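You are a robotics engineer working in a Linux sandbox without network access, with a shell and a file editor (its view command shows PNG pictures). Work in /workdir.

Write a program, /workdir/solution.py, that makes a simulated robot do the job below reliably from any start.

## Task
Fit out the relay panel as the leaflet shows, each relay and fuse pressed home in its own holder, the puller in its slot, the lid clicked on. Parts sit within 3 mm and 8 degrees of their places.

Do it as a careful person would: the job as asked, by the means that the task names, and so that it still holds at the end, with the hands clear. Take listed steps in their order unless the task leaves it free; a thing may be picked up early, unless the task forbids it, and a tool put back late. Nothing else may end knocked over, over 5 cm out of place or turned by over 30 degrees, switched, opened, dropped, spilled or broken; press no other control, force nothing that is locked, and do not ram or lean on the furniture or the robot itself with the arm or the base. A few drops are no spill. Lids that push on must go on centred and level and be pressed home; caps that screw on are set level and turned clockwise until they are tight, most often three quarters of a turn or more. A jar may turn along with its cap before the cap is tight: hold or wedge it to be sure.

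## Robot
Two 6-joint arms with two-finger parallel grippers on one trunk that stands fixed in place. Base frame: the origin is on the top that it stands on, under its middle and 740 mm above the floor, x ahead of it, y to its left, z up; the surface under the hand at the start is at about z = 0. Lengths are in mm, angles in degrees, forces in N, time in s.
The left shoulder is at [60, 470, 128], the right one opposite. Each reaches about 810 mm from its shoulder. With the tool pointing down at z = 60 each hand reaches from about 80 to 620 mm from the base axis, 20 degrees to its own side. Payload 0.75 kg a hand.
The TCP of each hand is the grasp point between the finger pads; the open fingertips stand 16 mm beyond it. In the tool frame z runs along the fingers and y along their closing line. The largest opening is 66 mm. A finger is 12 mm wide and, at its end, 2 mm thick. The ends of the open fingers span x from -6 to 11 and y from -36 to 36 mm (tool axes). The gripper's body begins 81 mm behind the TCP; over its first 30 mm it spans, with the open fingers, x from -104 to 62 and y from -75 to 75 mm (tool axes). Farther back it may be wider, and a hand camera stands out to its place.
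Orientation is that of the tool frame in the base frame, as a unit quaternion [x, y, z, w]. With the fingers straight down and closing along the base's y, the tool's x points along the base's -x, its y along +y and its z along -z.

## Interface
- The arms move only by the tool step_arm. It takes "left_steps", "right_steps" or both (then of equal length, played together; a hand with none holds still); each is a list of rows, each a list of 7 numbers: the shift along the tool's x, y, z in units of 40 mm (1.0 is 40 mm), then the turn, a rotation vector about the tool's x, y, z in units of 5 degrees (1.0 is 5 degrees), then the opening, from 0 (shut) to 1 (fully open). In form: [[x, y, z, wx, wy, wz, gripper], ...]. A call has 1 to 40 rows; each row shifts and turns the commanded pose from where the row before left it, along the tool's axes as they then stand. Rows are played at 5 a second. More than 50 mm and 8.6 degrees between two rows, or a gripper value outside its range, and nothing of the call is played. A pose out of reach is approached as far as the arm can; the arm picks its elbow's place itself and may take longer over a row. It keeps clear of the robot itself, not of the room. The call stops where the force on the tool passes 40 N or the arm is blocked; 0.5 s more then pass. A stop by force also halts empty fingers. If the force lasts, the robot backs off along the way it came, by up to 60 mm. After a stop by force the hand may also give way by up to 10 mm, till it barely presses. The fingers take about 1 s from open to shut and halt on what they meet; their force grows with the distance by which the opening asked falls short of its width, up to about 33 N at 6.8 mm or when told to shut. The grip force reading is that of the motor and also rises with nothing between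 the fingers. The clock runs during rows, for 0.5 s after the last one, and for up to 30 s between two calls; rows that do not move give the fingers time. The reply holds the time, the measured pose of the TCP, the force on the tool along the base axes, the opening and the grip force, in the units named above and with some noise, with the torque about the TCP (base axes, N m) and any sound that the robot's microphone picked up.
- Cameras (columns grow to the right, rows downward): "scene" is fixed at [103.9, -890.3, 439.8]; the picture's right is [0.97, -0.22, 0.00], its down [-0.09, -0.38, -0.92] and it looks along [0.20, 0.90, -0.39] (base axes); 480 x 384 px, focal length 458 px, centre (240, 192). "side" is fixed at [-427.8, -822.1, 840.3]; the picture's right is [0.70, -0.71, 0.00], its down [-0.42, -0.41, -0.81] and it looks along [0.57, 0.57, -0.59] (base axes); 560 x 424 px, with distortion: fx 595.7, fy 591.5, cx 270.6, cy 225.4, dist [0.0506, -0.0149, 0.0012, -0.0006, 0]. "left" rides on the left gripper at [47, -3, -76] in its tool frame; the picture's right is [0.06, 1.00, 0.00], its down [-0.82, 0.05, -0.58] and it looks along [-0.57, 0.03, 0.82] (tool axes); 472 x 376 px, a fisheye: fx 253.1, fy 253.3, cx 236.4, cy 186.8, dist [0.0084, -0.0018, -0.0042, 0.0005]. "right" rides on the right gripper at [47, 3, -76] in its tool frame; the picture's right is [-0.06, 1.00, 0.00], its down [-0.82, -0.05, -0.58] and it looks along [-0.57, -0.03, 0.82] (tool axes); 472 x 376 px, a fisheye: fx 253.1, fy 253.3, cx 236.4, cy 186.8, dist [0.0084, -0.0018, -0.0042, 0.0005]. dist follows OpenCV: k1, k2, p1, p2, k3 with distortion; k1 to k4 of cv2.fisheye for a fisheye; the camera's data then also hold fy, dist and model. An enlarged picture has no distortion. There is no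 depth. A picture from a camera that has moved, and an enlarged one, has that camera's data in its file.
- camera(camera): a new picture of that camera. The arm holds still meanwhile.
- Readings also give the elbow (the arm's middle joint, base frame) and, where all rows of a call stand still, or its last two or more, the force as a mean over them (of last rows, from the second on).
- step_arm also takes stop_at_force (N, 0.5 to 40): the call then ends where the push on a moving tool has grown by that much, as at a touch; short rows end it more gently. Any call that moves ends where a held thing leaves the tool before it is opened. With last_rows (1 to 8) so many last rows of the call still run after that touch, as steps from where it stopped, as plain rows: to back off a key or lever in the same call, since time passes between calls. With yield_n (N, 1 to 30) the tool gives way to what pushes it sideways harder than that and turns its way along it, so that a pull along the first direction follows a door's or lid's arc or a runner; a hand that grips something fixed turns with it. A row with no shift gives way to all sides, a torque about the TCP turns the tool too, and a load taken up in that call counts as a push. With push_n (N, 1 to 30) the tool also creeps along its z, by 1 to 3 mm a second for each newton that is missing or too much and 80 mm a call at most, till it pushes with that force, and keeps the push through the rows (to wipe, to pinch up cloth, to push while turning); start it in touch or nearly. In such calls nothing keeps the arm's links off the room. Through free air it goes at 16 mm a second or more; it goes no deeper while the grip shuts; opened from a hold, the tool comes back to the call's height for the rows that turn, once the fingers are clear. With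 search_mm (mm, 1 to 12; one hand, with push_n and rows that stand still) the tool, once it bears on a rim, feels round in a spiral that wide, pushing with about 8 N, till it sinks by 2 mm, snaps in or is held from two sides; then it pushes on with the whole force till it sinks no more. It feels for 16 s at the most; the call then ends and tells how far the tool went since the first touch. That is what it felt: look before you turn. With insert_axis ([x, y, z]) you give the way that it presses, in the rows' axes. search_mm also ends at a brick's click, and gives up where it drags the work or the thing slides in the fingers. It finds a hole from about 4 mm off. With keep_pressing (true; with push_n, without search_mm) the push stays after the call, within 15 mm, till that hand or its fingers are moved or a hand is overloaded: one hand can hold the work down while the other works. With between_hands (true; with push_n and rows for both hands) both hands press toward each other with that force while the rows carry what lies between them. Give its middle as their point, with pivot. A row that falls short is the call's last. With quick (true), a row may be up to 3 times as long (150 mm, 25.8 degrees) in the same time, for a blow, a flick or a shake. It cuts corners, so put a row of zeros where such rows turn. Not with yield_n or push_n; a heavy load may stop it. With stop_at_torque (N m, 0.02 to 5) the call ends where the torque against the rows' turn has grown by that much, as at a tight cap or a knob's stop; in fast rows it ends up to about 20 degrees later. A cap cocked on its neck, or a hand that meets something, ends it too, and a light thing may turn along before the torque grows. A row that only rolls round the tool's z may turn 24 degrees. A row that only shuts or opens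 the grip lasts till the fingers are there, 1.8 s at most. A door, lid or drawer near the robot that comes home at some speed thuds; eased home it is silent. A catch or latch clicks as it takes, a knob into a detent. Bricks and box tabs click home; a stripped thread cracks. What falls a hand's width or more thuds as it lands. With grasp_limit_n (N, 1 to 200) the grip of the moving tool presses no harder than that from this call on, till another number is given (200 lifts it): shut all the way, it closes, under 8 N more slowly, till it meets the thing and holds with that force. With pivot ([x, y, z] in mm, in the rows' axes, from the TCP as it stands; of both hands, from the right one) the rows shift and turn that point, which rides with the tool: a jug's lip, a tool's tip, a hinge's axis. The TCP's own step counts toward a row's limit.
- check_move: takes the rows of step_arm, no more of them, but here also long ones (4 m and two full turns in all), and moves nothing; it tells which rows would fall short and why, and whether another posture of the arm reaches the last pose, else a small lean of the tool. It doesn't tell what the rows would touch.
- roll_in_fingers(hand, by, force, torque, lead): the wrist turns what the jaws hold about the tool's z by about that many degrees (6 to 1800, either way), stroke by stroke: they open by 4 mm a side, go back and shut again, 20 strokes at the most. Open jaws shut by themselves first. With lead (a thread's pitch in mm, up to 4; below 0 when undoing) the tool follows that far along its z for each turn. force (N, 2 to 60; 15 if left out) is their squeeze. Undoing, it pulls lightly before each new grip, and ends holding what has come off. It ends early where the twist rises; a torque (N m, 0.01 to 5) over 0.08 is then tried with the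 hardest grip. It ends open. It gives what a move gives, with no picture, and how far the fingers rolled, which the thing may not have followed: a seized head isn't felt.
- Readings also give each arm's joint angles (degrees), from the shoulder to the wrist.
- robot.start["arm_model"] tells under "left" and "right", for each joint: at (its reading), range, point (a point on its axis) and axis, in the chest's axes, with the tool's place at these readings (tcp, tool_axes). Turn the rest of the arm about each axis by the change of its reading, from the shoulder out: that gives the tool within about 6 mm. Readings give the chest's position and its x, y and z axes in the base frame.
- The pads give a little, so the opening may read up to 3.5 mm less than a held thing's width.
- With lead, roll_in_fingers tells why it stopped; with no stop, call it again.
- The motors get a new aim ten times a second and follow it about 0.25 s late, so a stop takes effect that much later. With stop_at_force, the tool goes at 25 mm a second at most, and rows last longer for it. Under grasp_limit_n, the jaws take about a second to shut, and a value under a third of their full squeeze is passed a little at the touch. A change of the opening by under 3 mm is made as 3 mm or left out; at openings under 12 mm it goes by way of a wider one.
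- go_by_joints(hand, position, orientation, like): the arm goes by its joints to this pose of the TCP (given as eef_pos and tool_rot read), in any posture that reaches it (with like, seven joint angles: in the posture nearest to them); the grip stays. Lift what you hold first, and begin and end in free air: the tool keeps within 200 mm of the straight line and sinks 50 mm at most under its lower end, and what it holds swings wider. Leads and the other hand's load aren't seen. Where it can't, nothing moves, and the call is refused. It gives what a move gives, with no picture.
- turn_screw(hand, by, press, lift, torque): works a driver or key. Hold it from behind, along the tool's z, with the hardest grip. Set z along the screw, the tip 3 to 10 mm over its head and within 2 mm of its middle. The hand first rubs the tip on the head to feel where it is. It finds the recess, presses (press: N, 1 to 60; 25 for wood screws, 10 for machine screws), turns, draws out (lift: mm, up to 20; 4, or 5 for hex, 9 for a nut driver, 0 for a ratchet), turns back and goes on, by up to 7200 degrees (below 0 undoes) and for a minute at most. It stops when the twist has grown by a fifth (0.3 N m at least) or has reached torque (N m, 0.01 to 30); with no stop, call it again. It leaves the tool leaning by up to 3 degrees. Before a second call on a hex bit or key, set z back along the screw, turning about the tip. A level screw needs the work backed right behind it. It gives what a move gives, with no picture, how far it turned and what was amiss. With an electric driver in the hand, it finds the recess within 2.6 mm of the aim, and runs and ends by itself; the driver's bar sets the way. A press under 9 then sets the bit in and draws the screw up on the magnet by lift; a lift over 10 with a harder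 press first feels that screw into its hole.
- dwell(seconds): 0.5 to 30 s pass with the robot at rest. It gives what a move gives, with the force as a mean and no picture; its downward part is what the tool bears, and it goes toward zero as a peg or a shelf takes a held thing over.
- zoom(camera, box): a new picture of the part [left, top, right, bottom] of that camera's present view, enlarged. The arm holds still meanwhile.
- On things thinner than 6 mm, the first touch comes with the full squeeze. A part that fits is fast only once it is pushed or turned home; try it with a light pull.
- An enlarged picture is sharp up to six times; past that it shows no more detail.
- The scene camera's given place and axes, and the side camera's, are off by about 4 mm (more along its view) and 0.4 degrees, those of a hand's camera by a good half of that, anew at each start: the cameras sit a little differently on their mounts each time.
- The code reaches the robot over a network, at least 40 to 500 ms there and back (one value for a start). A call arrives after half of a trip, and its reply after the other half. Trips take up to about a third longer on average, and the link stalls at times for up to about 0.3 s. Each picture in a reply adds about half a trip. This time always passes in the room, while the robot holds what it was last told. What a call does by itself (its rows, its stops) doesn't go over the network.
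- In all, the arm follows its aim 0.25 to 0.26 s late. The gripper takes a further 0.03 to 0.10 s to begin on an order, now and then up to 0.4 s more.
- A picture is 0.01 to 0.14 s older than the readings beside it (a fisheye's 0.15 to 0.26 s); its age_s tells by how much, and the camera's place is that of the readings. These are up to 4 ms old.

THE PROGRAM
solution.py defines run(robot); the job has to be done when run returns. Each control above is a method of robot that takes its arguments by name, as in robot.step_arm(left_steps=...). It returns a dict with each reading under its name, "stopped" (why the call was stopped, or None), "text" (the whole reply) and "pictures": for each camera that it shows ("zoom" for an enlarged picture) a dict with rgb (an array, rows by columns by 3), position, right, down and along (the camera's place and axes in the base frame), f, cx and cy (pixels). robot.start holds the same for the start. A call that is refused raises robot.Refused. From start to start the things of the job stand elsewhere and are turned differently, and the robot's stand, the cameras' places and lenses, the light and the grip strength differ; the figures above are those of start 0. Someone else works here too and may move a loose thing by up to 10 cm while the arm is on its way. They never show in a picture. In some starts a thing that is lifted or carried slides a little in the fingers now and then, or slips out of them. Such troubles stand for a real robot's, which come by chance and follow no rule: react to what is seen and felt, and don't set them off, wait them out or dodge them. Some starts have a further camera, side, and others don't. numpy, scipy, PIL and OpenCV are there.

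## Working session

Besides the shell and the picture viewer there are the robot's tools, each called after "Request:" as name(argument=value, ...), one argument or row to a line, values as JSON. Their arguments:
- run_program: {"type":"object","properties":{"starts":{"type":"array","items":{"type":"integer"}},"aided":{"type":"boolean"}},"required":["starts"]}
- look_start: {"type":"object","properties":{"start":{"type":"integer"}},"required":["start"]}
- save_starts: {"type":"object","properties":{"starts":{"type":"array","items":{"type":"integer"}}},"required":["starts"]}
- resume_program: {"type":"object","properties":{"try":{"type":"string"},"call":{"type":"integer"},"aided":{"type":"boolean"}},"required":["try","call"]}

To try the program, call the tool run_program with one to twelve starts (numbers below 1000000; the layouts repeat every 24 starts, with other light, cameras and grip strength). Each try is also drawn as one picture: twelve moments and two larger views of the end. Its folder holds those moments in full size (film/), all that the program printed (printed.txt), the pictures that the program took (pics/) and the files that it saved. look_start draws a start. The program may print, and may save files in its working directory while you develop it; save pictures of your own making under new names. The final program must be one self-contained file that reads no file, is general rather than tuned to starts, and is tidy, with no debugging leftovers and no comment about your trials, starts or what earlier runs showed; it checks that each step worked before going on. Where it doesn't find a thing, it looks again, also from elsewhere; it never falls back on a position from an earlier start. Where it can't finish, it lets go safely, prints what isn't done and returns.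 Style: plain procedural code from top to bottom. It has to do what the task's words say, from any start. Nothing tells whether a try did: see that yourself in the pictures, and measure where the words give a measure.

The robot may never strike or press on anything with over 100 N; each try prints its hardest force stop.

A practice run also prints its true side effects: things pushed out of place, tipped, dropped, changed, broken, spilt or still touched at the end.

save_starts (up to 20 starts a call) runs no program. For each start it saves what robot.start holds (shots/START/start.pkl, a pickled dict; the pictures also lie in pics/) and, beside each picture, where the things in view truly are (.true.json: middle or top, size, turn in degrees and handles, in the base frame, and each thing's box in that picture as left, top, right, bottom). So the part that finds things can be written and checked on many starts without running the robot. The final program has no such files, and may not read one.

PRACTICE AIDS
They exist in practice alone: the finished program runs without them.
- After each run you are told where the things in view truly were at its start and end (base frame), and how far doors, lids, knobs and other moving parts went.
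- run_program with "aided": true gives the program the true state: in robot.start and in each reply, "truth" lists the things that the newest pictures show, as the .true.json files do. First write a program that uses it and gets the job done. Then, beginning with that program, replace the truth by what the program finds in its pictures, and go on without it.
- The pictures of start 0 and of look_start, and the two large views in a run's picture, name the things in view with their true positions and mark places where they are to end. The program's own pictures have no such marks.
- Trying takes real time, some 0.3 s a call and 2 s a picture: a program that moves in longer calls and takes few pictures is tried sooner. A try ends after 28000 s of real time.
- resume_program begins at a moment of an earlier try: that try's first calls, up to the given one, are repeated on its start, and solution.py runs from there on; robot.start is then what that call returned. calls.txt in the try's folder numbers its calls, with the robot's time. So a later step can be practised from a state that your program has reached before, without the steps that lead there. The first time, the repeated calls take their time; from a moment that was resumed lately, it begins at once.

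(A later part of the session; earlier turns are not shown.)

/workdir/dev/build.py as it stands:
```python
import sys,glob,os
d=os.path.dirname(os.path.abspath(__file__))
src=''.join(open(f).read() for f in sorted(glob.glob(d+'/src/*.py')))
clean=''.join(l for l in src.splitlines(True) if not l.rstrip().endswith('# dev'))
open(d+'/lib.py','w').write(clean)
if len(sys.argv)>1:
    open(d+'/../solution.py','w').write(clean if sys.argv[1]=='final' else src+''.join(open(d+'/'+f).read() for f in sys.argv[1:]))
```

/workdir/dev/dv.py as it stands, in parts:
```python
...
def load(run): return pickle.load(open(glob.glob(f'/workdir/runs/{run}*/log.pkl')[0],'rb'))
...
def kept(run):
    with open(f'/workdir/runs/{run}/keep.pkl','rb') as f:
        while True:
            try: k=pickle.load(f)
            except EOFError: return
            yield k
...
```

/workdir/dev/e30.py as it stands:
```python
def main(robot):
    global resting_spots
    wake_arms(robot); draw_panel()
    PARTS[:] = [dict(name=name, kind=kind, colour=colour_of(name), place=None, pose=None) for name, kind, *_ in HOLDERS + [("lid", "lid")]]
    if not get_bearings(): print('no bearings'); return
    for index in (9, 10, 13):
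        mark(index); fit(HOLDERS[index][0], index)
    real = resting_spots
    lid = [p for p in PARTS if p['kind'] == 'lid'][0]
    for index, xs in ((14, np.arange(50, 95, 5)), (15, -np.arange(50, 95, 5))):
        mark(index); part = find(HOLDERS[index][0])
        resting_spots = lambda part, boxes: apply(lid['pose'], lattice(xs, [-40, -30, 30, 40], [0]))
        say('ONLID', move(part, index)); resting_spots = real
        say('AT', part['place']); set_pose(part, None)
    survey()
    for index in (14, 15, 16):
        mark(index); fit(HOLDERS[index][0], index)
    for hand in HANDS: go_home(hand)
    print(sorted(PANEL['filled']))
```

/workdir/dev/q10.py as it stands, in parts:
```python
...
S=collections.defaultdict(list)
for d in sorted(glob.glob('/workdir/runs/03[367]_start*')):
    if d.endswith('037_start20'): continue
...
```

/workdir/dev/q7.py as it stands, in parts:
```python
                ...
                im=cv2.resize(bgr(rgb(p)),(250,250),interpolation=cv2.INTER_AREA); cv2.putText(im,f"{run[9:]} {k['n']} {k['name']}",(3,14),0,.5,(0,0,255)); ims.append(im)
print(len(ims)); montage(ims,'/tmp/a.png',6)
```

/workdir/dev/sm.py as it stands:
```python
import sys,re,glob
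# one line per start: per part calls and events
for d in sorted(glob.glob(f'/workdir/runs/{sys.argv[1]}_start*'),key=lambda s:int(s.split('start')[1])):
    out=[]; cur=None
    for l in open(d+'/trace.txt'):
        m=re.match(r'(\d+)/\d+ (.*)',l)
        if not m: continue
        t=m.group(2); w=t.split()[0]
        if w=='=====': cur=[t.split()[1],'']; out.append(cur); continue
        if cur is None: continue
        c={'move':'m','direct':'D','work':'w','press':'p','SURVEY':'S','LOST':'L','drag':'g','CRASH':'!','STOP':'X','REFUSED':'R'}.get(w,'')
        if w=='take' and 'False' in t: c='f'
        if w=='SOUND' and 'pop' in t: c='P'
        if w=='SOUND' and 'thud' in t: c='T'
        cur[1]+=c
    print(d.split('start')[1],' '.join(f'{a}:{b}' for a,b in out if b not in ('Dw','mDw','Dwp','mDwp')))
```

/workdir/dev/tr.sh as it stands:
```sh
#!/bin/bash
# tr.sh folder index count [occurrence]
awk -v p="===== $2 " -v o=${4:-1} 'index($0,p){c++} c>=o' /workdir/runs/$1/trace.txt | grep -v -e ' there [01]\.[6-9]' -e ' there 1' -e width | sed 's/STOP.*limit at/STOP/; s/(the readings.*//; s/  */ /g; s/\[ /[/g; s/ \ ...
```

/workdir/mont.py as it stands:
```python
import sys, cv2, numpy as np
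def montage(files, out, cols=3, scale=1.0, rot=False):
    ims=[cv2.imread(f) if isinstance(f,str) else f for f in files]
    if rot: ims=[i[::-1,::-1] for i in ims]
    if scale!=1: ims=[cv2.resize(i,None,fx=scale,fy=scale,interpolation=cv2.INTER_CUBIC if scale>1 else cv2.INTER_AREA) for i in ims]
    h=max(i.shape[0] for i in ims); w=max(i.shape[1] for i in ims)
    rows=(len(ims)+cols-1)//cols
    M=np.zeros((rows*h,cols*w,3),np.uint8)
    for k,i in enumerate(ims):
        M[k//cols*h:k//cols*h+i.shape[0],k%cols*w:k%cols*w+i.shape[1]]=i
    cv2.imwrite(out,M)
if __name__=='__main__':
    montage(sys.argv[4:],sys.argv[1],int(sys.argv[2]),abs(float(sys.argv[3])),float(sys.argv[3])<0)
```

```bash
cd /workdir/dev; cat fk.py
```

```text
# kinematic stand-in with perception stubbed, to catch crashes
import sys,pickle,os; sys.path.insert(0,'/workdir'); os.chdir('/tmp')
import numpy as np, solution as S
from solution import *
n=int(sys.argv[1])
class Fake:
    class Refused(Exception): pass
    def __init__(s):
        s.start=pickle.load(open(f'/workdir/shots/{n}/start.pkl','rb')); s.T={h:read_pose(s.start,h) for h in HANDS}; s.g={h:1 for h in HANDS}; s.t=0; s.w={}
        s.M={h:inv(s.T[h])@stated_camera(s.start['pictures'][h]) for h in HANDS}
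    def at(s,h):
        q=inverse(h,s.T[h]); return forward(h,q-lag(h,q,ARM[h].get('way',0))+ARM[h]['bias'])
    def reply(s):
        r=dict(stopped=None,text='',clock=s.t)
        for h in HANDS: T=s.at(h); r.update({h+'_eef_pos':T[:3,3],h+'_tool_rot':Rotation.from_matrix(T[:3,:3]).as_quat(),h+'_grip_width':max(66*s.g[h],s.w.get(h,0)),h+'_contact_force':[0,0,0]})
        return r
    def step_arm(s,**kw):
        for h in HANDS:
            for r in kw.get(h+'_steps',[]):
                assert np.linalg.norm(r[:3])*40<=50 and np.linalg.norm(r[3:6])*5<=8.6,r
                s.T[h]=s.T[h]@twist(np.r_[np.array(r[:3])*40,np.array(r[3:6])*5]); s.t+=.2
                if r[6]==0 and s.g[h]>0: s.w[h]=66*s.g[h]-10
                if r[6]>0: s.w[h]=0
                s.g[h]=r[6]
        s.t+=.7
        return s.reply()
    def check_move(s,**k): return dict(text='')
    def camera(s,camera,box=None):
        C=s.at(camera)@s.M[camera]; p=dict(s.start['pictures'][camera],position=C[:3,3],right=C[:3,0],down=C[:3,1],along=C[:3,2])
        return dict(pictures={camera:p,'zoom':p},text='')
    zoom=camera
    def go_by_joints(s,hand,position,orientation,like=None):
        s.T[hand]=pose(Rotation.from_quat(orientation).as_matrix(),position); return s.reply()
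def bearings():
    st=pickle.load(open('/workdir/dev/st.pkl','rb'))[n]; PANEL['pose']=st['PANEL']['pose']
    for h in HANDS: ARM[h]['tint']=np.ones(3)
    furnish(); ROOM.update(racks=[],seated=[]); MAP.update(pickle.load(open(f'/tmp/map{n}.pkl','rb'))); MAP['wrong']=[]; (find_leaflet() and find_racks()); spot_all(); return True
S.get_bearings=bearings
S.recognise=lambda pics,p,th:(p['kind'],p['colour'],p['pose'] if p['pose'] is not None else lying(p['kind'],*p['place'][:2],floor_at(p['place']),CHANCE.uniform(0,360)))
rf=S.fit_part; S.fit_part=lambda v,k,T,*a,**kw:(rf(v,k,T,*a,**kw),T)[1]
rj=S.judge; S.judge=lambda *a:(rj(*a),np.ones(4))[1]
rp=S.press_home; S.press_home=lambda *a:(rp(*a),True)[1]
open('trace.txt','w'); open('keep.pkl','w'); S.run(Fake())
```

```bash
cd /workdir/dev; sed -i "s/MAP\['wrong'\]=\[\];/MAP.update(wrong=[],heights=np.zeros(MAP_SHAPE));/" fk.py; python3 build.py devlog.py; time python3 fk.py 0 2>&1 | tail -5; grep -c CRASH /tmp/trace.txt; python3 build.py devlog.py e30.py
```

```text
The panel is fitted out and closed.
calls 1514 clock 2111 real 78 cpu 77
0
real	1m18.271s
user	1m17.432s
sys	0m0.626s
```

Request:
run_program(
  starts=[41,18,28,34,20,19],
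)

```text
start 41: the program ran to its end; ended at 1011 s after 599 calls; force stops 0; side effects: none; picture: runs/038_start41/film.png
truly, at the start (base frame, mm): fuse puller middle [203.0, 219.0, 22.0], turned -90.0 degrees; black relay middle [308.0, -285.0, 14.0], turned -166.0 degrees; yellow relay middle [360.0, -231.0, 14.0], turned 23.0 degrees; grey relay middle [371.0, 14.0, 14.0], turned -85.0 degrees; small brown relay middle [142.0, -133.0, 8.0], turned -88.0 degrees; small blue relay middle [371.0, -102.0, 8.0], turned -88.0 degrees; large blue fuse middle [377.0, -397.0, 4.0], turned -57.0 degrees; large orange fuse middle [54.0, -197.0, 4.0], turned 106.0 degrees; large red fuse middle [161.0, -255.0, 4.0], turned 170.0 degrees; large green fuse middle [257.0, -116.0, 10.0], turned -43.0 degrees; small orange fuse middle [-8.0, 105.0, 3.0], turned 56.0 degrees; small red fuse middle [212.0, 162.0, 9.0], turned -143.0 degrees; small blue fuse middle [350.0, 335.0, 3.0], turned 99.0 degrees; small yellow fuse middle [41.0, 171.0, 3.0], turned 91.0 degrees; small red fuse middle [14.0, 276.0, 3.0], turned -86.0 degrees; small green fuse middle [114.0, 20.0, 3.0], turned -179.0 degrees
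truly, at the end (base frame, mm): fuse puller middle [203.0, 219.0, 22.0], turned -90.0 degrees; black relay middle [308.0, -285.0, 14.0], turned -166.0 degrees; yellow relay middle [360.0, -231.0, 14.0], turned 23.0 degrees; grey relay middle [371.0, 14.0, 14.0], turned -85.0 degrees; small brown relay middle [142.0, -133.0, 8.0], turned -88.0 degrees; small blue relay middle [371.0, -102.0, 8.0], turned -88.0 degrees; large blue fuse middle [377.0, -397.0, 4.0], turned -57.0 degrees; large orange fuse middle [54.0, -197.0, 4.0], turned 106.0 degrees; large red fuse middle [161.0, -255.0, 4.0], turned 170.0 degrees; large green fuse middle [257.0, -116.0, 10.0], turned -43.0 degrees; small red fuse middle [206.0, 20.0, 37.0], turned 0.0 degrees; small blue fuse middle [350.0, 335.0, 3.0], turned 99.0 degrees; small yellow fuse middle [41.0, 171.0, 3.0], turned 91.0 degrees; small red fuse middle [206.0, 89.0, 37.0], turned 0.0 degrees; small green fuse middle [206.0, -3.0, 37.0], turned 0.0 degrees; small white fuse middle [448.0, 333.0, 39.0], turned -29.0 degrees
[9, 10, 13, 14, 16]
calls 599 clock 1011 real 1022 cpu 100

start 18: the program ran to its end; ended at 1299 s after 705 calls; force stops 0; side effects: none; picture: runs/038_start18/film.png
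truly, at the start (base frame, mm): fuse puller middle [251.0, 160.0, 22.0], turned -90.0 degrees; black relay middle [423.0, -175.0, 14.0], turned -116.0 degrees; yellow relay middle [31.0, -168.0, 14.0], turned -37.0 degrees; grey relay middle [453.0, -69.0, 14.0], turned -127.0 degrees; small brown relay middle [264.0, -449.0, 8.0], turned -128.0 degrees; small blue relay middle [248.0, -509.0, 8.0], turned 2.0 degrees; large blue fuse middle [311.0, -168.0, 10.0], turned 35.0 degrees; large orange fuse middle [361.0, -291.0, 4.0], turned 34.0 degrees; large red fuse middle [376.0, -442.0, 4.0], turned -3.0 degrees; large green fuse middle [205.0, -352.0, 4.0], turned 167.0 degrees; small orange fuse middle [439.0, -13.0, 3.0], turned 160.0 degrees; small red fuse middle [163.0, -35.0, 3.0], turned 33.0 degrees; small blue fuse middle [401.0, -122.0, 3.0], turned -153.0 degrees; small yellow fuse middle [64.0, 224.0, 3.0], turned -72.0 degrees; small red fuse middle [331.0, 295.0, 3.0], turned -56.0 degrees; small green fuse middle [198.0, 258.0, 3.0], turned 28.0 degrees
truly, at the end (base frame, mm): fuse puller middle [251.0, 160.0, 22.0], turned -90.0 degrees; black relay middle [423.0, -175.0, 14.0], turned -116.0 degrees; yellow relay middle [31.0, -168.0, 14.0], turned -37.0 degrees; grey relay middle [453.0, -69.0, 14.0], turned -127.0 degrees; small brown relay middle [264.0, -449.0, 8.0], turned -128.0 degrees; small blue relay middle [248.0, -509.0, 8.0], turned 2.0 degrees; large blue fuse middle [311.0, -168.0, 10.0], turned 35.0 degrees; large orange fuse middle [361.0, -291.0, 4.0], turned 34.0 degrees; large red fuse middle [376.0, -442.0, 4.0], turned -3.0 degrees; large green fuse middle [205.0, -352.0, 4.0], turned 167.0 degrees; small orange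 fuse middle [255.0, 62.0, 37.0], turned 180.0 degrees; small red fuse middle [256.0, -30.0, 37.0], turned 180.0 degrees; small blue fuse middle [256.0, -99.0, 37.0], turned 180.0 degrees; small yellow fuse middle [64.0, 224.0, 3.0], turned -72.0 degrees; small red fuse middle [256.0, 39.0, 37.0], turned 0.0 degrees; small green fuse middle [256.0, -53.0, 37.0], turned 0.0 degrees
[9, 10, 13, 14, 15, 16]
calls 705 clock 1299 real 1241 cpu 91

start 28: the program ran to its end; ended at 1226 s after 672 calls; force stops 0; side effects: none; picture: runs/038_start28/film.png
truly, at the start (base frame, mm): fuse puller middle [248.0, 170.0, 22.0], turned -90.0 degrees; black relay middle [411.0, -185.0, 14.0], turned -20.0 degrees; yellow relay middle [362.0, -402.0, 14.0], turned 92.0 degrees; grey relay middle [168.0, 21.0, 14.0], turned -138.0 degrees; small brown relay middle [121.0, -231.0, 8.0], turned 35.0 degrees; small blue relay middle [184.0, -39.0, 8.0], turned -85.0 degrees; large blue fuse middle [176.0, -338.0, 4.0], turned 75.0 degrees; large orange fuse middle [415.0, -254.0, 4.0], turned 2.0 degrees; large red fuse middle [198.0, -460.0, 4.0], turned 55.0 degrees; large green fuse middle [394.0, -129.0, 4.0], turned -24.0 degrees; small orange fuse middle [304.0, 394.0, 3.0], turned -41.0 degrees; small red fuse middle [72.0, 169.0, 3.0], turned 9.0 degrees; small blue fuse middle [352.0, 157.0, 3.0], turned -133.0 degrees; small yellow fuse middle [98.0, 236.0, 3.0], turned -10.0 degrees; small red fuse middle [336.0, 284.0, 3.0], turned -94.0 degrees; small green fuse middle [391.0, 84.0, 3.0], turned 126.0 degrees
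truly, at the end (base frame, mm): fuse puller middle [248.0, 170.0, 22.0], turned -90.0 degrees; black relay middle [411.0, -185.0, 14.0], turned -20.0 degrees; yellow relay middle [362.0, -402.0, 14.0], turned 92.0 degrees; grey relay middle [168.0, 21.0, 14.0], turned -138.0 degrees; small brown relay middle [121.0, -231.0, 8.0], turned 35.0 degrees; small blue relay middle [184.0, -39.0, 8.0], turned -85.0 degrees; large blue fuse middle [176.0, -338.0, 4.0], turned 75.0 degrees; large orange fuse middle [415.0, -254.0, 4.0], turned 2.0 degrees; large red fuse middle [198.0, -460.0, 4.0], turned 55.0 degrees; large green fuse middle [394.0, -129.0, 4.0], turned -24.0 degrees; small orange fuse middle [256.0, 62.0, 37.0], turned 0.0 degrees; small red fuse middle [256.0, 39.0, 37.0], turned 0.0 degrees; small blue fuse middle [352.0, 157.0, 3.0], turned -133.0 degrees; small yellow fuse middle [98.0, 236.0, 3.0], turned -10.0 degrees; small red fuse middle [256.0, -30.0, 37.0], turned 0.0 degrees; small green fuse middle [256.0, -53.0, 37.0], turned 0.0 degrees
[9, 10, 13, 14, 15, 16]
calls 672 clock 1226 real 1234 cpu 112

start 34: the program ran to its end; ended at 1043 s after 618 calls; force stops 0; side effects: none; picture: runs/038_start34/film.png
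truly, at the start (base frame, mm): fuse puller middle [253.0, 169.0, 22.0], turned -90.0 degrees; black relay middle [63.0, -315.0, 14.0], turned -117.0 degrees; yellow relay middle [398.0, -414.0, 14.0], turned -59.0 degrees; grey relay middle [436.0, -497.0, 14.0], turned 64.0 degrees; small brown relay middle [122.0, -262.0, 8.0], turned 12.0 degrees; small blue relay middle [408.0, -297.0, 8.0], turned 162.0 degrees; large blue fuse middle [178.0, -218.0, 4.0], turned -92.0 degrees; large orange fuse middle [391.0, -24.0, 4.0], turned 94.0 degrees; large red fuse middle [150.0, 10.0, 4.0], turned -138.0 degrees; large green fuse middle [189.0, -358.0, 4.0], turned 92.0 degrees; small orange fuse middle [252.0, 390.0, 3.0], turned 30.0 degrees; small red fuse middle [19.0, 167.0, 3.0], turned -104.0 degrees; small blue fuse middle [173.0, 178.0, 3.0], turned 171.0 degrees; small yellow fuse middle [401.0, 140.0, 3.0], turned -13.0 degrees; small red fuse middle [199.0, 10.0, 3.0], turned 177.0 degrees; small green fuse middle [359.0, 363.0, 3.0], turned 172.0 degrees
truly, at the end (base frame, mm): fuse puller middle [253.0, 169.0, 22.0], turned -90.0 degrees; black relay middle [63.0, -315.0, 14.0], turned -117.0 degrees; yellow relay middle [398.0, -414.0, 14.0], turned -59.0 degrees; grey relay middle [436.0, -497.0, 14.0], turned 64.0 degrees; small brown relay middle [122.0, -262.0, 8.0], turned 12.0 degrees; small blue relay middle [408.0, -297.0, 8.0], turned 162.0 degrees; large blue fuse middle [178.0, -218.0, 4.0], turned -92.0 degrees; large orange fuse middle [391.0, -24.0, 4.0], turned 94.0 degrees; large red fuse middle [150.0, 10.0, 4.0], turned -138.0 degrees; large green fuse middle [189.0, -358.0, 4.0], turned 92.0 degrees; small orange fuse middle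 [256.0, 62.0, 37.0], turned 0.0 degrees; small red fuse middle [256.0, 39.0, 37.0], turned 0.0 degrees; small blue fuse middle [256.0, -99.0, 37.0], turned 0.0 degrees; small yellow fuse middle [401.0, 140.0, 3.0], turned -13.0 degrees; small red fuse middle [256.0, -30.0, 38.0], turned 0.0 degrees; small green fuse middle [256.0, -53.0, 37.0], turned 0.0 degrees
[9, 10, 13, 14, 15, 16]
calls 618 clock 1043 real 1024 cpu 66

start 20: the program ran to its end; ended at 1294 s after 803 calls; force stops 0; side effects: none; picture: runs/038_start20/film.png
truly, at the start (base frame, mm): fuse puller middle [253.0, 269.0, 22.0], turned -90.0 degrees; black relay middle [184.0, 66.0, 14.0], turned 165.0 degrees; yellow relay middle [360.0, -170.0, 14.0], turned 149.0 degrees; grey relay middle [410.0, 75.0, 14.0], turned 104.0 degrees; small brown relay middle [320.0, -312.0, 8.0], turned 149.0 degrees; small blue relay middle [84.0, -193.0, 8.0], turned 21.0 degrees; large blue fuse middle [378.0, -50.0, 8.0], turned -50.0 degrees; large orange fuse middle [270.0, 212.0, 10.0], turned -96.0 degrees; large red fuse middle [408.0, -308.0, 4.0], turned 89.0 degrees; large green fuse middle [181.0, -106.0, 4.0], turned 168.0 degrees; small orange fuse middle [163.0, 377.0, 3.0], turned -120.0 degrees; small red fuse middle [327.0, 208.0, 9.0], turned -49.0 degrees; small blue fuse middle [123.0, -24.0, 3.0], turned -169.0 degrees; small yellow fuse middle [209.0, 168.0, 3.0], turned -175.0 degrees; small red fuse middle [379.0, 259.0, 3.0], turned 108.0 degrees; small green fuse middle [198.0, 427.0, 3.0], turned 61.0 degrees
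truly, at the end (base frame, mm): fuse puller middle [253.0, 269.0, 22.0], turned -90.0 degrees; black relay middle [184.0, 66.0, 14.0], turned 165.0 degrees; yellow relay middle [360.0, -170.0, 14.0], turned 149.0 degrees; grey relay middle [410.0, 75.0, 14.0], turned 104.0 degrees; small brown relay middle [320.0, -312.0, 8.0], turned 149.0 degrees; small blue relay middle [84.0, -193.0, 8.0], turned 21.0 degrees; large blue fuse middle [378.0, -50.0, 8.0], turned -50.0 degrees; large orange fuse middle [270.0, 212.0, 10.0], turned -96.0 degrees; large red fuse middle [408.0, -308.0, 4.0], turned 89.0 degrees; large green fuse middle [181.0, -106.0, 4.0], turned 168.0 degrees; small orange fuse middle [255.0, 162.0, 38.0], turned 0.0 degrees; small red fuse middle [256.0, 70.0, 37.0], turned 0.0 degrees; small blue fuse middle [256.0, 1.0, 37.0], turned -180.0 degrees; small yellow fuse middle [209.0, 168.0, 3.0], turned -175.0 degrees; small green fuse middle [256.0, 47.0, 37.0], turned 0.0 degrees; small white fuse middle [255.0, 24.0, 37.0], turned 0.0 degrees
[9, 10, 13, 14, 15, 16]
calls 803 clock 1294 real 1386 cpu 134

start 19: the program ran to its end; ended at 1081 s after 676 calls; force stops 0; side effects: none; picture: runs/038_start19/film.png
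truly, at the start (base frame, mm): fuse puller middle [253.0, 269.0, 22.0], turned -90.0 degrees; black relay middle [417.0, -33.0, 14.0], turned 23.0 degrees; yellow relay middle [402.0, -256.0, 14.0], turned -126.0 degrees; grey relay middle [201.0, 120.0, 17.0], turned -180.0 degrees; small brown relay middle [359.0, -183.0, 8.0], turned -47.0 degrees; small blue relay middle [164.0, -125.0, 8.0], turned -84.0 degrees; large blue fuse middle [150.0, -325.0, 4.0], turned -156.0 degrees; large orange fuse middle [383.0, -125.0, 4.0], turned 165.0 degrees; large red fuse middle [321.0, -391.0, 4.0], turned -3.0 degrees; large green fuse middle [95.0, -152.0, 4.0], turned 16.0 degrees; small orange fuse middle [124.0, 181.0, 3.0], turned -87.0 degrees; small red fuse middle [192.0, 329.0, 3.0], turned 84.0 degrees; small blue fuse middle [385.0, 249.0, 3.0], turned 140.0 degrees; small yellow fuse middle [431.0, 199.0, 3.0], turned 101.0 degrees; small red fuse middle [111.0, 315.0, 3.0], turned -167.0 degrees; small green fuse middle [432.0, 153.0, 3.0], turned 18.0 degrees
truly, at the end (base frame, mm): fuse puller middle [253.0, 269.0, 22.0], turned -90.0 degrees; black relay middle [417.0, -33.0, 14.0], turned 23.0 degrees; yellow relay middle [402.0, -256.0, 14.0], turned -126.0 degrees; grey relay middle [201.0, 120.0, 17.0], turned -180.0 degrees; small brown relay middle [359.0, -183.0, 8.0], turned -47.0 degrees; small blue relay middle [164.0, -125.0, 8.0], turned -84.0 degrees; large blue fuse middle [150.0, -325.0, 4.0], turned -156.0 degrees; large orange fuse middle [383.0, -125.0, 4.0], turned 165.0 degrees; large red fuse middle [321.0, -391.0, 4.0], turned -3.0 degrees; large green fuse middle [95.0, -152.0, 4.0], turned 16.0 degrees; small orange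 fuse middle [255.0, 162.0, 38.0], turned 0.0 degrees; small red fuse middle [256.0, 70.0, 37.0], turned 0.0 degrees; small blue fuse middle [385.0, 249.0, 3.0], turned 140.0 degrees; small yellow fuse middle [431.0, 199.0, 3.0], turned 101.0 degrees; small red fuse middle [255.0, 139.0, 37.0], turned 0.0 degrees; small green fuse middle [256.0, 47.0, 37.0], turned 0.0 degrees
[9, 10, 13, 14, 15, 16]
calls 676 clock 1081 real 1124 cpu 108
```

```bash
cd /workdir/dev; python3 sm.py 038; for s in 41 18; do echo "--- $s"; grep -a -v -e ' there [01]\.[6-9]' -e ' there 1' -e width -e inspect -e hover -e ' work ' -e stands ../runs/038_start$s/trace.txt | sed 's/  */ /g; s/^\([0-9]*\)\/[0-9]*/\1/' | cut -c1-90 | head -120 | tr '\n' ';' | fold -w 4000; echo; done
```

```text
18 10:gmDwp 14:m 15:mS 15:SDwp
19 14:m 15:mS 15:SDwp
20 9:mDwwwww 14:m 15:mS 15:SSDwp 16:mXmDwp
28 14:m 15:mS 15:XSSDw 16:DDwp
34 14:m 15:mS 16:Dwwwp
41 9:gmDwp 14:m 15:mS 15:S
--- 41
66 sights 22 0.78 [248. 20.4 34. ];66 ===== 9 small orange fuse;70 see mini orange 1.43 0.34 [ -1.9 104.6 2.4];77 drag left [44.3 -7.8 0. ] [-3.6 0.3 -4.6];82 see micro brown 0.16 0.05 [ 20.1 100.4 5.3];84 see cube grey 0.20 0.00 [ 24.4 102.6 12. ];88 see mini orange 1.43 0.32 [ -4.1 105.8 0.7];88 move left 9.69 5.53 56 [402. 252. 2.5];97 take left True [-0.5 0.6 0.6] 32.32;113 see mini orange 1.30 0.31 [401.7 251.3 2.9];113 direct left 1.46 52;122 take left True [0. 0.5 0.9] 29.10;163 SOUND heard: snap;163 press left 0 [ 3.1 -0.1] [-0.3 0.9 -0.1] [ 1.5 -1.4 15.2] ['snap'];164 ===== 10 small red fuse;168 see mini red 1.45 0.38 [ 15.1 277.2 1.8];175 move left 5.86 1.76 30 [354. 228. 2.5];184 take left True [ 0.2 -0.2 0.7] 29.10;197 see mini red 1.35 0.33 [354.9 227.3 1.4];197 direct left 1.59 52;212 take left True [-0.3 -0.6 1.1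] 29.10;250 SOUND heard: snap;250 press left 0 [2.9 0.1] [0.1 0.6 0.1] [ 3.3 -3.5 13.5] ['snap'];251 ===== 13 small red fuse;255 see mini red 1.47 0.38 [214.1 164.9 8.1];255 move left 5.73 1.73 15 [390. 264. 2.5];264 take left True [0.2 0.2 0.9] 29.10;277 see mini red 1.38 0.34 [389.6 264.7 3.3];277 direct left 1.71 52;285 take left True [ 0.1 -0.2 0.7] 29.10;328 SOUND heard: snap;328 press left 0 [ 1.7 -0.1] [ 0.1 0.6 -0.1] [ 0.8 -1.8 14.8] ['snap'];329 ===== 14 small green fuse;333 see mini green 1.43 0.37 [117.4 23.9 3.1];333 move left 14.45 4.66 30 [422.4 462.4 38.5];342 take left True [-0.4 -0.3 0.3] 28.90;351 ONLID True;351 AT [422.1 461.7 38.5];351 ===== 15 small white fuse;355 see mini white 1.31 0.29 [359. 154. 1.9];355 move left 9.03 0.04 0 [450.5 330.3 38.5];366 take left True [ 0.4 -0.5 0.1] 29.10;375 ONLID True;375 AT [450. 329.8 38.5];375 SURVEY;409 ===== 14 small green fuse;413 see mini green 1.23 0.11 [422.2 461.9 38.3];413 direct left 2.59 63;421 take left True [-0.2 0.7 0.9] 29.10;453 SOUND heard: snap;458 ===== 15 small white fuse;463 see cube grey 0.52 0.03 [ 291.4 -293.8 -6.2];465 see mini white 0.57 0.02 [ 299.3 -289.3 0.5];469 see cube yellow 0.75 0.06 [ 264. -275.2 33.5];471 see mini white 0.49 0.04 [ 293.5 -272.3 -0.2];476 see mini blue 1.37 0.36 [ 96.7 135.3 3. ];481 see mini white 0.64 0.02 [ 157.7 -263.9 8.6];483 see mini white 0.71 0.04 [ 152.6 -263.8 3.4];488 see mini purple 1.39 0.31 [139.9 204.1 2.3];492 see cube grey 1.22 0.20 [373.7 19.3 14.1];492 SURVEY;531 see mini white 0.59 0.02 [ 49.1 -13.7 19.1];533 see mini white 0.35 0.05 [63.2 4.2 -0.4];538 see cube black 0.71 0.00 [158.8 473.7 15.3];540 see mini white 0.99 0.05 [164.9 483. -2.8];540 ===== 16 small blue fuse;544 see mini blue 1.32 0.33 [ 96.9 135. 3.1];544 move left 5.47 1.23 30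 [390. 288. 2.5];551 take left True [-0.5 0.1 0.6] 29.10;564 see mini blue 1.31 0.26 [389.7 287.9 2.8];564 direct left 1.67 52;572 take left True [0.1 0.1 0.6] 29.10;594 SOUND heard: snap;
--- 18
66 sights 20 0.73 [292.6 -30.5 34. ];66 ===== 9 small orange fuse;71 see mini orange 1.31 0.30 [437.7 -11.2 3.4];71 move right 4.75 1.03 15 [ 462. -432. 2.5];82 take right True [-0.7 0.2 0.8] 29.10;101 see mini orange 1.23 0.27 [ 461.4 -431.9 3.6];101 direct right 1.33 52;117 take right True [ 0.6 -0.4 1.9] 29.10;160 SOUND heard: snap;160 press left 0 [ 1.2 -0.1] [ 0.6 0.3 -0.1] [ 2. -0.5 16.3] ['snap'];161 ===== 10 small red fuse;165 see mini red 1.21 0.28 [328. 292.7 2.6];173 drag left [ 0. 45. 0.] [ 2.9 -3.9 -0.7];178 see mini red 1.27 0.24 [330.5 335.3 2.1];178 move left 4.95 2.31 15 [354. 408. 2.5];187 take left True [0.1 0.2 0.9] 31.10;200 see mini red 1.15 0.20 [352.9 410.2 2. ];200 direct left 1.22 52;209 take left True [-0.6 -0.3 0.4] 29.10;249 SOUND heard: snap;249 press left 0 [0.1] [0.2 0.2 0.1] [ 1.6 -0.9 9.2] ['snap'];250 ===== 13 small red fuse;255 see mini red 1.32 0.21 [162.4 -37.1 2.8];255 move right 5.60 1.36 30 [ 114. -108. 2.5];268 take right True [-0.8 -0.6 0.9] 29.10;282 see mini red 1.47 0.36 [ 114.6 -108.8 3. ];282 direct right 1.85 46;294 take right True [-0.5 -0. 0.8] 29.10;341 SOUND heard: snap;341 press right 0 [3.4 0.1] [-0.4 0. 0.1] [ 1.9 6.4 15.7] ['snap'];342 ===== 14 small green fuse;347 see mini green 1.22 0.30 [199.2 255.9 2.6];349 move left 8.96 0.69 0 [380. 328. 38.5];359 take left True [-0.5 -0.4 0.5] 29.10;368 ONLID True;368 AT [380.1 327.6 38.5];368 ===== 15 small white fuse;372 see mini white 1.22 0.29 [548.3 225.3 2.3];372 move left 8.27 0.20 0 [450. 193. 38.5];380 take left True [-0. 0.1 0.8] 29.10;388 ONLID True;388 AT [449.3 193.6 38.5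];388 SURVEY;422 ===== 14 small green fuse;426 see mini green 1.19 0.25 [379.7 329.2 38.1];426 direct left 2.31 52;437 take left True [ 0.2 -0.1 0.6] 29.10;483 SOUND heard: snap;483 press right 0 [2.8 0.1] [ 0.4 -0.6 0.1] [ 2.8 5.2 17. ] ['snap'];484 ===== 15 small white fuse;488 see mini white 0.61 0.00 [ 340.1 -291.1 4.5];490 see mini white 0.64 0.03 [ 349.2 -284.6 5.6];494 see maxi orange 1.42 0.29 [ 360.5 -297.6 5.2];498 see cube yellow 0.77 0.13 [ 254. -447.1 1.2];500 see mini yellow 0.73 0.06 [ 268. -454.4 5.7];504 see mini blue 1.39 0.37 [ 396.8 -120.5 3.1];508 see mini blue 1.14 0.17 [119.8 -40.6 2.9];513 see mini purple 1.12 0.18 [470.4 101.6 2.9];513 SURVEY;552 see cube black 1.24 0.18 [ 421.7 -171.3 14.2];557 see mini white 1.46 0.34 [449. 194.6 39.1];557 direct left 2.28 52;566 take left True [-0.6 0. 0.7] 29.10;609 SOUND heard: snap;609 press right 0 [3.8 0.3] [-0.4 -0.5 0.3] [ 0.2 4.8 12.6] ['snap'];610 ===== 16 small blue fuse;614 see mini blue 1.38 0.35 [ 396.9 -120.4 3.3];614 move right 3.29 0.42 0 [ 414. -336. 2.5];625 take right True [0.9 0.7 0.8] 29.10;637 see mini blue 1.29 0.29 [ 412.2 -335.8 3.3];637 direct right 1.16 52;653 take right True [-0.3 -0.1 1.7] 29.10;703 SOUND heard: snap;703 press right 0 [2.8 0.3] [ 0.8 -0.6 0.3] [ 1. 2.9 14.1] ['snap'];
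```

```bash
cd /workdir/dev; ./tr.sh 038_start20 9 26; grep -a -B3 -A2 STOP ../runs/038_start20/trace.txt ../runs/038_start28/trace.txt -h | cut -c1-220; ./tr.sh 038_start34 16 18; grep -a -h ' press ' ../runs/038_*/trace.txt | awk '{$1="";print}' | cut -c1-90
```

```text
66 ===== 9 small orange fuse
70 see mini orange 1.27 0.34 [160.7 380.1 2.8]
73 move left 4.64 0.89 30 [450. 300. 2.5]
83 take left True [0.2 -0.4 0.3] 29.10
95 see mini orange 1.31 0.30 [450.8 300. 2.2]
95 direct left 1.27 52
109 take left True [0.2 -0.4 0.9] 29.10
116 inspect True 1.11 [-0.1 -0.2 0.5 -0.7 0.1 -0.] [0.1 -0.2 0.1]
126 hover 9 [0.3 0.3 7.9] [0.4 -0.2 0.4]
131 work [0.7, 0.6, -0.9, 4.5] [0.9, 0.5, 0.9, 6.2] [1.0, 0.6, 1.7, 9.9] [0.7, 0.8, 3.4, 11.7] [0.6, 0.8, 3.8, 13.3]
135 inspect True 0.82 [0.3 -2.7 0.7 -14.4 0. -0.] [-0.1 -0.4 0.1]
135 stands [0.8 -2.1 3.5 -14.3 -0.4 -0.1]
138 inspect True 0.97 [-0.4 2.9 0.1 14.8 0.1 0.1] [-0.1 -0. -0.]
142 hover 3 [0.4 -0.1 9.8] [0.1 -0. -0.1]
150 work [0.9, 0.4, -0.7, 6.1] [0.1, 0.6, 0.9, 3.9] [0.0, 0.6, 1.4, 8.8] [-0.5, 0.6, 2.7, 9.6] [-0.7, 0.6, 3.3, 11.3] [-0.6, 0.7, 3.9, 13.8]
154 inspect True 0.82 [0.4 -2.8 0.7 -13.5 0. 0.] [0.1 -0.2 0.1]
154 stands [-0.1 -2.2 3.6 -14.1 0. 0.2]
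157 inspect True 1.03 [-0.2 2.8 -0.1 13.5 -0. 0.1] [0.1 -0.1 0.2]
164 hover 6 [0.3 -0.1 8.6] [-0.1 0.4 -0.]
173 work [1.3, -0.0, 0.5, 5.7] [0.9, -0.0, 1.3, 9.6] [0.6, 0.2, 1.8, 10.0] [-0.3, 0.7, 3.6, 12.3] [-0.4, 0.7, 4.0, 13.7]
177 inspect True 0.77 [-0.1 1.9 0.1 9.8 -0. -0.] [0.1 -0.1 0.3]
177 stands [-0.5 3.3 2.8 9.4 0.3 0.1]
180 inspect True 1.09 [-0.1 -2.6 0.6 -13.5 -0. -0.] [0.3 -0.3 -0.]
193 hover 12 [-0.4 -0.3 8.3] [0. -0.4 0.1]
201 work [0.3, -0.6, -1.0, 5.9] [2.5, -0.3, 0.3, 4.6] [2.4, -0.3, 0.4, 11.8] [2.1, -0.3, 0.4, 11.7] [1.9, -0.3, 0.4, 16.0]
206 inspect True 1.17 [-0.1 0.9 -0.1 5.2 -0. 0.] [-0. -0.1 -0.1]
701/1141 ===== 16 small blue fuse
706/1152 see mini blue 1.35 0.32 [124.6 -18.7   3.5]
706/1152 move right 6.30 2.13 50 [ 342.  -456.     2.5]
707/1157 STOP right_steps None clock: 1157.2 left_eef_pos: [286.3, 447.4, 250.1] left_tool_rot: [-0.001, 1.0, 0.002, 0.002] left_contact_force: [1.9, -0.3, 0.9] left_wrist_torque: [
712/1165 see mini blue 1.29 0.31 [124.6 -19.1   3.5]
712/1165 move right 6.13 2.43 42 [ 438.  -372.     2.5]
--
394/675 SOUND heard: snap
394/675 work [-0.0, -0.8, -1.2, 4.7] [-0.5, -0.5, 0.3, 4.5] [-0.5, -0.5, 1.3, 8.9] [-0.6, -0.3, 2.5, 11.2] [-0.7, -0.3, 3.3, 12.7] [-0.2, 1.0, 6.6, 17.1]
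399/686 ===== 15 small white fuse
402/692 STOP left_steps stopped in row 8 (left hand): the arm was blocked (upper arm on something outside); the commanded pose is now the measured one clock: 691.9 left_eef_pos: [64.4, 253.8, 105.3] left_tool_rot: [-0.18
405/696 see mini yellow 1.21 0.27 [ 98.3 233.6   2.9]
410/709 see mini white 0.73 0.03 [ 183.4 -451.6    7.1]
498 ===== 16 small blue fuse
502 see mini blue 1.26 0.26 [174.4 179. 2.7]
502 direct left 1.95 52
513 take left True [0.9 0.2 0.8] 29.10
520 inspect True 0.92 [-0.1 -2.7 -3.9 -3.8 0. -0.4] [0.3 -0.1 0.1]
530 hover 9 [-0.5 -0. 9.3] [-0.1 -0.3 0.2]
544 work [-0.0, -0.6, 0.6, 4.2] [-0.2, -0.2, 1.3, 8.2] [-0.6, 0.3, 2.9, 11.4] [-0.6, 1.8, 4.0, 12.8]
548 inspect True 0.86 [0.3 -1.9 1.6 -9.8 -0.1 -0.1] [0.3 -0.2 -0.2]
548 stands [-0.2 -0.2 4.5 -9. -0.5 -0.2]
551 inspect True 1.06 [0.2 0.2 -0.1 1.5 -0.1 -0.2] [0.4 -0.3 -0.1]
558 hover 5 [0.4 -0.4 9.9] [0.2 -0.2 0.1]
567 work [-0.4, -1.2, -0.7, 5.6] [-0.2, -1.8, -0.3, 8.7] [-0.1, 0.2, 0.1, 12.4] [-0.1, 1.2, 0.4, 14.3]
572 inspect True 1.12 [-0.2 -2.8 1. -14.3 -0.1 -0.1] [0.4 -0.2 -0.2]
588 hover 14 [-0.2 0.4 7.2] [0.1 -0.3 -0.1]
596 work [0.1, -0.9, 0.7, 6.3] [0.1, -1.3, 0.9, 6.1] [-0.1, -0.3, 2.5, 10.9] [-0.2, 2.6, 3.6, 11.8] [-0.1, 2.1, 4.1, 14.9]
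600 inspect True 0.83 [0.1 -1.5 1. -7.9 -0. -0.2] [0.4 -0.1 -0.4]
600 stands [-0. 1.1 3.6 -7.7 -0.5 -0.]
616 SOUND heard: snap
 press left 0 [ 1.2 -0.1] [ 0.6 0.3 -0.1] [ 2. -0.5 16.3] ['snap']
 press left 0 [0.1] [0.2 0.2 0.1] [ 1.6 -0.9 9.2] ['snap']
 press right 0 [3.4 0.1] [-0.4 0. 0.1] [ 1.9 6.4 15.7] ['snap']
 press right 0 [2.8 0.1] [ 0.4 -0.6 0.1] [ 2.8 5.2 17. ] ['snap']
 press right 0 [3.8 0.3] [-0.4 -0.5 0.3] [ 0.2 4.8 12.6] ['snap']
 press right 0 [2.8 0.3] [ 0.8 -0.6 0.3] [ 1. 2.9 14.1] ['snap']
 press left 0 [0.9] [ 0. -0. 0.9] [ 0.4 -1.2 8.7] ['snap']
 press left 0 [ 1.3 -0.2] [-0.4 0.3 -0.2] [ 2.5 -2.7 15.7] ['snap']
 press left 0 [ 1.9 -0.1] [-0.3 0.3 -0.1] [ 1.8 -2.5 15.7] ['snap']
 press left 0 [ 3.3 -0. ] [ 0.2 1.6 -0. ] [ 1. -3.6 13.8] ['snap']
 press left 0 [-0.1] [ 0.7 -0.2 -0.1] [ 1.3 -2.2 11. ] ['snap']
 press left 0 [ 3. -0.3] [-0.6 0.3 -0.3] [ 4.1 -6.4 16.2] ['snap']
 press left 0 [0.6] [-0.1 0. 0.6] [-0.3 -2. 8.8] ['snap']
 press left 0 [3.8 0.2] [0.4 1. 0.2] [ 1.6 -4.5 13.8] ['snap']
 press left 0 [0.5] [ 0.7 -0.1 0.5] [ 2.1 -2.3 8.1] ['snap']
 press right 0 [0.9] [ 1.6 -0.7 0.9] [0.6 1.4 7.4] ['snap']
 press left 0 [0.7] [-0.5 -0.3 0.7] [ 0. -2.3 8.3] ['snap']
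 press left 0 [0.8 0. ] [0.2 0.2 0. ] [ 0.6 -2.1 16.9] ['snap']
 press right 0 [0.2] [-0.2 0.2 0.2] [0.7 2. 9.1] ['snap']
 press left 0 [ 3.4 -0.4] [ 0.5 1.4 -0.4] [ 0.9 -0.7 13.3] ['snap']
 press left 0 [ 3.2 -0.1] [ 1. 0.8 -0.1] [ 3.1 -3.3 14.4] ['snap']
 press right 0 [0.9] [ 1.2 -0.7 0.9] [ 1.2 3.1 10.8] ['snap']
 press right 0 [3.6 0.2] [0.2 0.3 0.2] [ 1.7 3.9 14.3] ['snap']
 press left 0 [ 3.1 -0.1] [-0.3 0.9 -0.1] [ 1.5 -1.4 15.2] ['snap']
 press left 0 [2.9 0.1] [0.1 0.6 0.1] [ 3.3 -3.5 13.5] ['snap']
 press left 0 [ 1.7 -0.1] [ 0.1 0.6 -0.1] [ 0.8 -1.8 14.8] ['snap']
```

```bash
cd /workdir/dev; python3 - <<'EOF'
import pickle,numpy as np,glob
L=pickle.load(open('/workdir/runs/038_start28/log.pkl','rb'))['log']
for e in L:
    if 399<=e['n']<=405 and 'left_elbow' in e['r']: print(e['n'],e['name'],len(e['kw'].get('left_steps',[])),e['r']['left_eef_pos'],e['r']['left_joint angles'],e['r']['left_elbow'],e['r']['left_contact_force'])
print([e for e in L if e['n']==402][0]['r']['text'][-330:])
L=pickle.load(open('/workdir/runs/038_start20/log.pkl','rb'))['log']
e=[e for e in L if e['n']==707][0]; print(e['r']['text'][-420:]); print(e['r']['right_joint angles'])
R=[]
for d in glob.glob('/workdir/runs/03[3678]_start*'):
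    for e in pickle.load(open(d+'/log.pkl','rb'))['log']:
        if 'blocked' in (e['r'].get('stopped') or ''): print(d[-11:],e['n'],e['r']['stopped'][:100],e['r']['left_elbow'],e['r']['right_elbow'])
        for h in ('left','right'):
            if h+'_elbow' in e['r']: R.append((h=='left',*e['r'][h+'_elbow'],e['r'][h+'_joint angles'][1]))
R=np.array(R); print('min x',R[:,1].min(),'max y',R[:,2].max(),'min y',R[:,2].min(),'min z',R[:,3].min(),'shoulder',R[:,4].min(), np.percentile(R[:,1],[.01,.1,1]))
EOF
```

```text
399 step_arm 5 [253.8, -38.6, 75.4] [63.4, 23.9, 0.0, 93.6, 28.7, 34.8, 131.9] [139.0, 313.0, 378.0] [-0.2, 0.5, -3.5]
400 step_arm 13 [92.0, 225.9, 122.1] [51.9, -29.4, 0.0, 148.9, 49.7, 55.5, 83.0] [1.0, 544.9, 419.0] [0.8, -2.8, -0.4]
402 step_arm 12 [64.4, 253.8, 105.3] [62.2, -32.8, 0.0, 150.0, 35.9, 55.8, 65.7] [7.9, 570.0, 411.9] [2.3, 0.1, 0.2]
403 go_by_joints 0 [64.4, 253.5, 104.4] [62.2, -32.5, 0.0, 149.9, 36.0, 55.7, 66.0] [8.0, 568.0, 413.1] [-0.1, 1.7, -0.3]
404 step_arm 10 [94.5, 174.1, 102.1] [65.4, -2.4, 0.0, 122.9, 29.5, 69.4, 107.9] [80.0, 426.9, 430.0] [-2.7, 4.4, -1.0]
m leant on something, up to 48 N
chest position: [0.1, -0.0, 128.1]
chest axes: [[1.0, -0.0001, 0.0], [0.0001, 1.0, 0.0], [0.0, 0.0, 1.0]]
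hardest press of base, trunk or arm so far: 48 N
stops so far: 1
stopped in row 8 (left hand): the arm was blocked (upper arm on something outside); the commanded pose is now the measured one
r_force: 0.0
right_joint angles: [72.5, 13.7, 0.0, 115.3, 67.0, 48.0, -57.4]
right_elbow: [99.0, -346.9, 405.1]
right hand out of reach, approached as far as the arm can: row 11 (row 11: the arm would meet the robot's body; short by 6.0 mm and 6.0 degrees)
right joints allow a turn about the tool's z of: [230.0, -110.0]
chest position: [-0.1, 0.1, 128.0]
chest axes: [[1.0, 0.0, 0.0], [0.0, 1.0, 0.0], [0.0, 0.0, 1.0]]
[72.5, 13.7, 0.0, 115.3, 67.0, 48.0, -57.4]
037_start28 1104 stopped in row 8 (left hand): the arm was blocked (upper arm on something outside); the commanded po [20.0, 572.2, 414.1] [-11.9, -479.0, 425.1]
038_start28 402 stopped in row 8 (left hand): the arm was blocked (upper arm on something outside); the commanded po [7.9, 570.0, 411.9] [-12.2, -479.1, 425.1]
min x -165.1 max y 578.1 min y -616.8 min z 187.9 shoulder -58.9 [-65.92797 -28.      -14.2    ]
```

View /workdir/runs/038_start28/film.png

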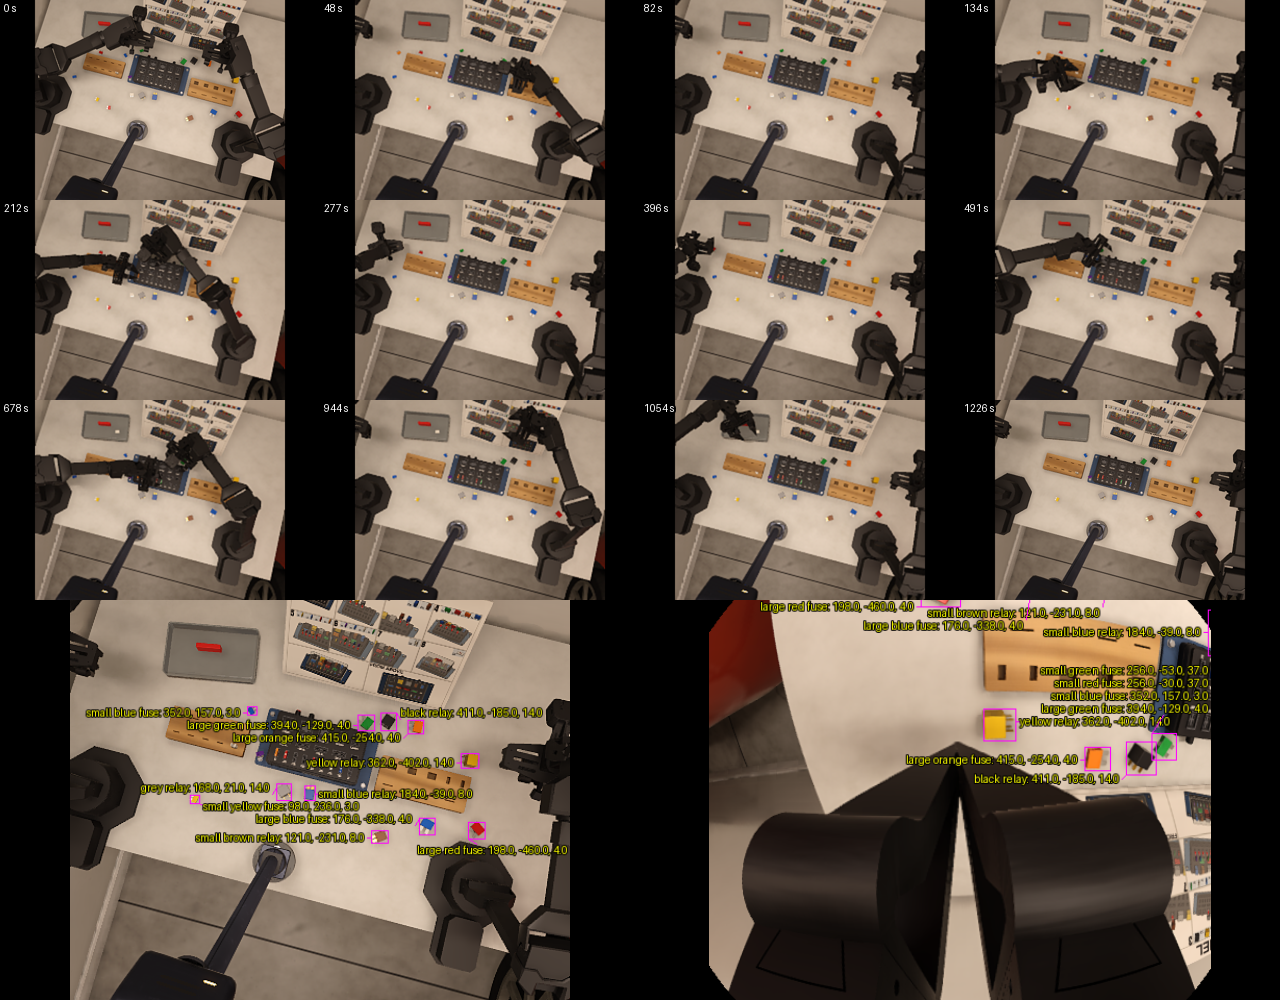

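```bash
cd /workdir/dev; ls ../shots | tr '\n' ' '; cat > q13.py <<'EOF'
from dv import *
ims=[]
runs={int(d.split('start')[1]):d for d in sorted(glob.glob('/workdir/runs/03[367]_start*'))}
for s in range(24):
    d=runs[s]; p=json.load(open(d+'/pics/000_scene.json')); p['rgb']=cv2.imread(d+'/pics/000_scene.png')
    py=next(k for k in kept(d.split('/')[-1]) if k['name']=='map')['st']['PANEL']['pose'][:2,3]
    im=cv2.resize(p['rgb'],(260,208),interpolation=cv2.INTER_AREA); cv2.putText(im,f"{s} {py.round()}",(3,14),0,.45,(0,255,255)); ims.append(im)
montage(ims,'/tmp/a.png',6)
EOF
python3 q13.py
```

```text
0 1 10 11 12 13 14 15 16 17 18 19 2 3 4 5 6 7 8 9 
```

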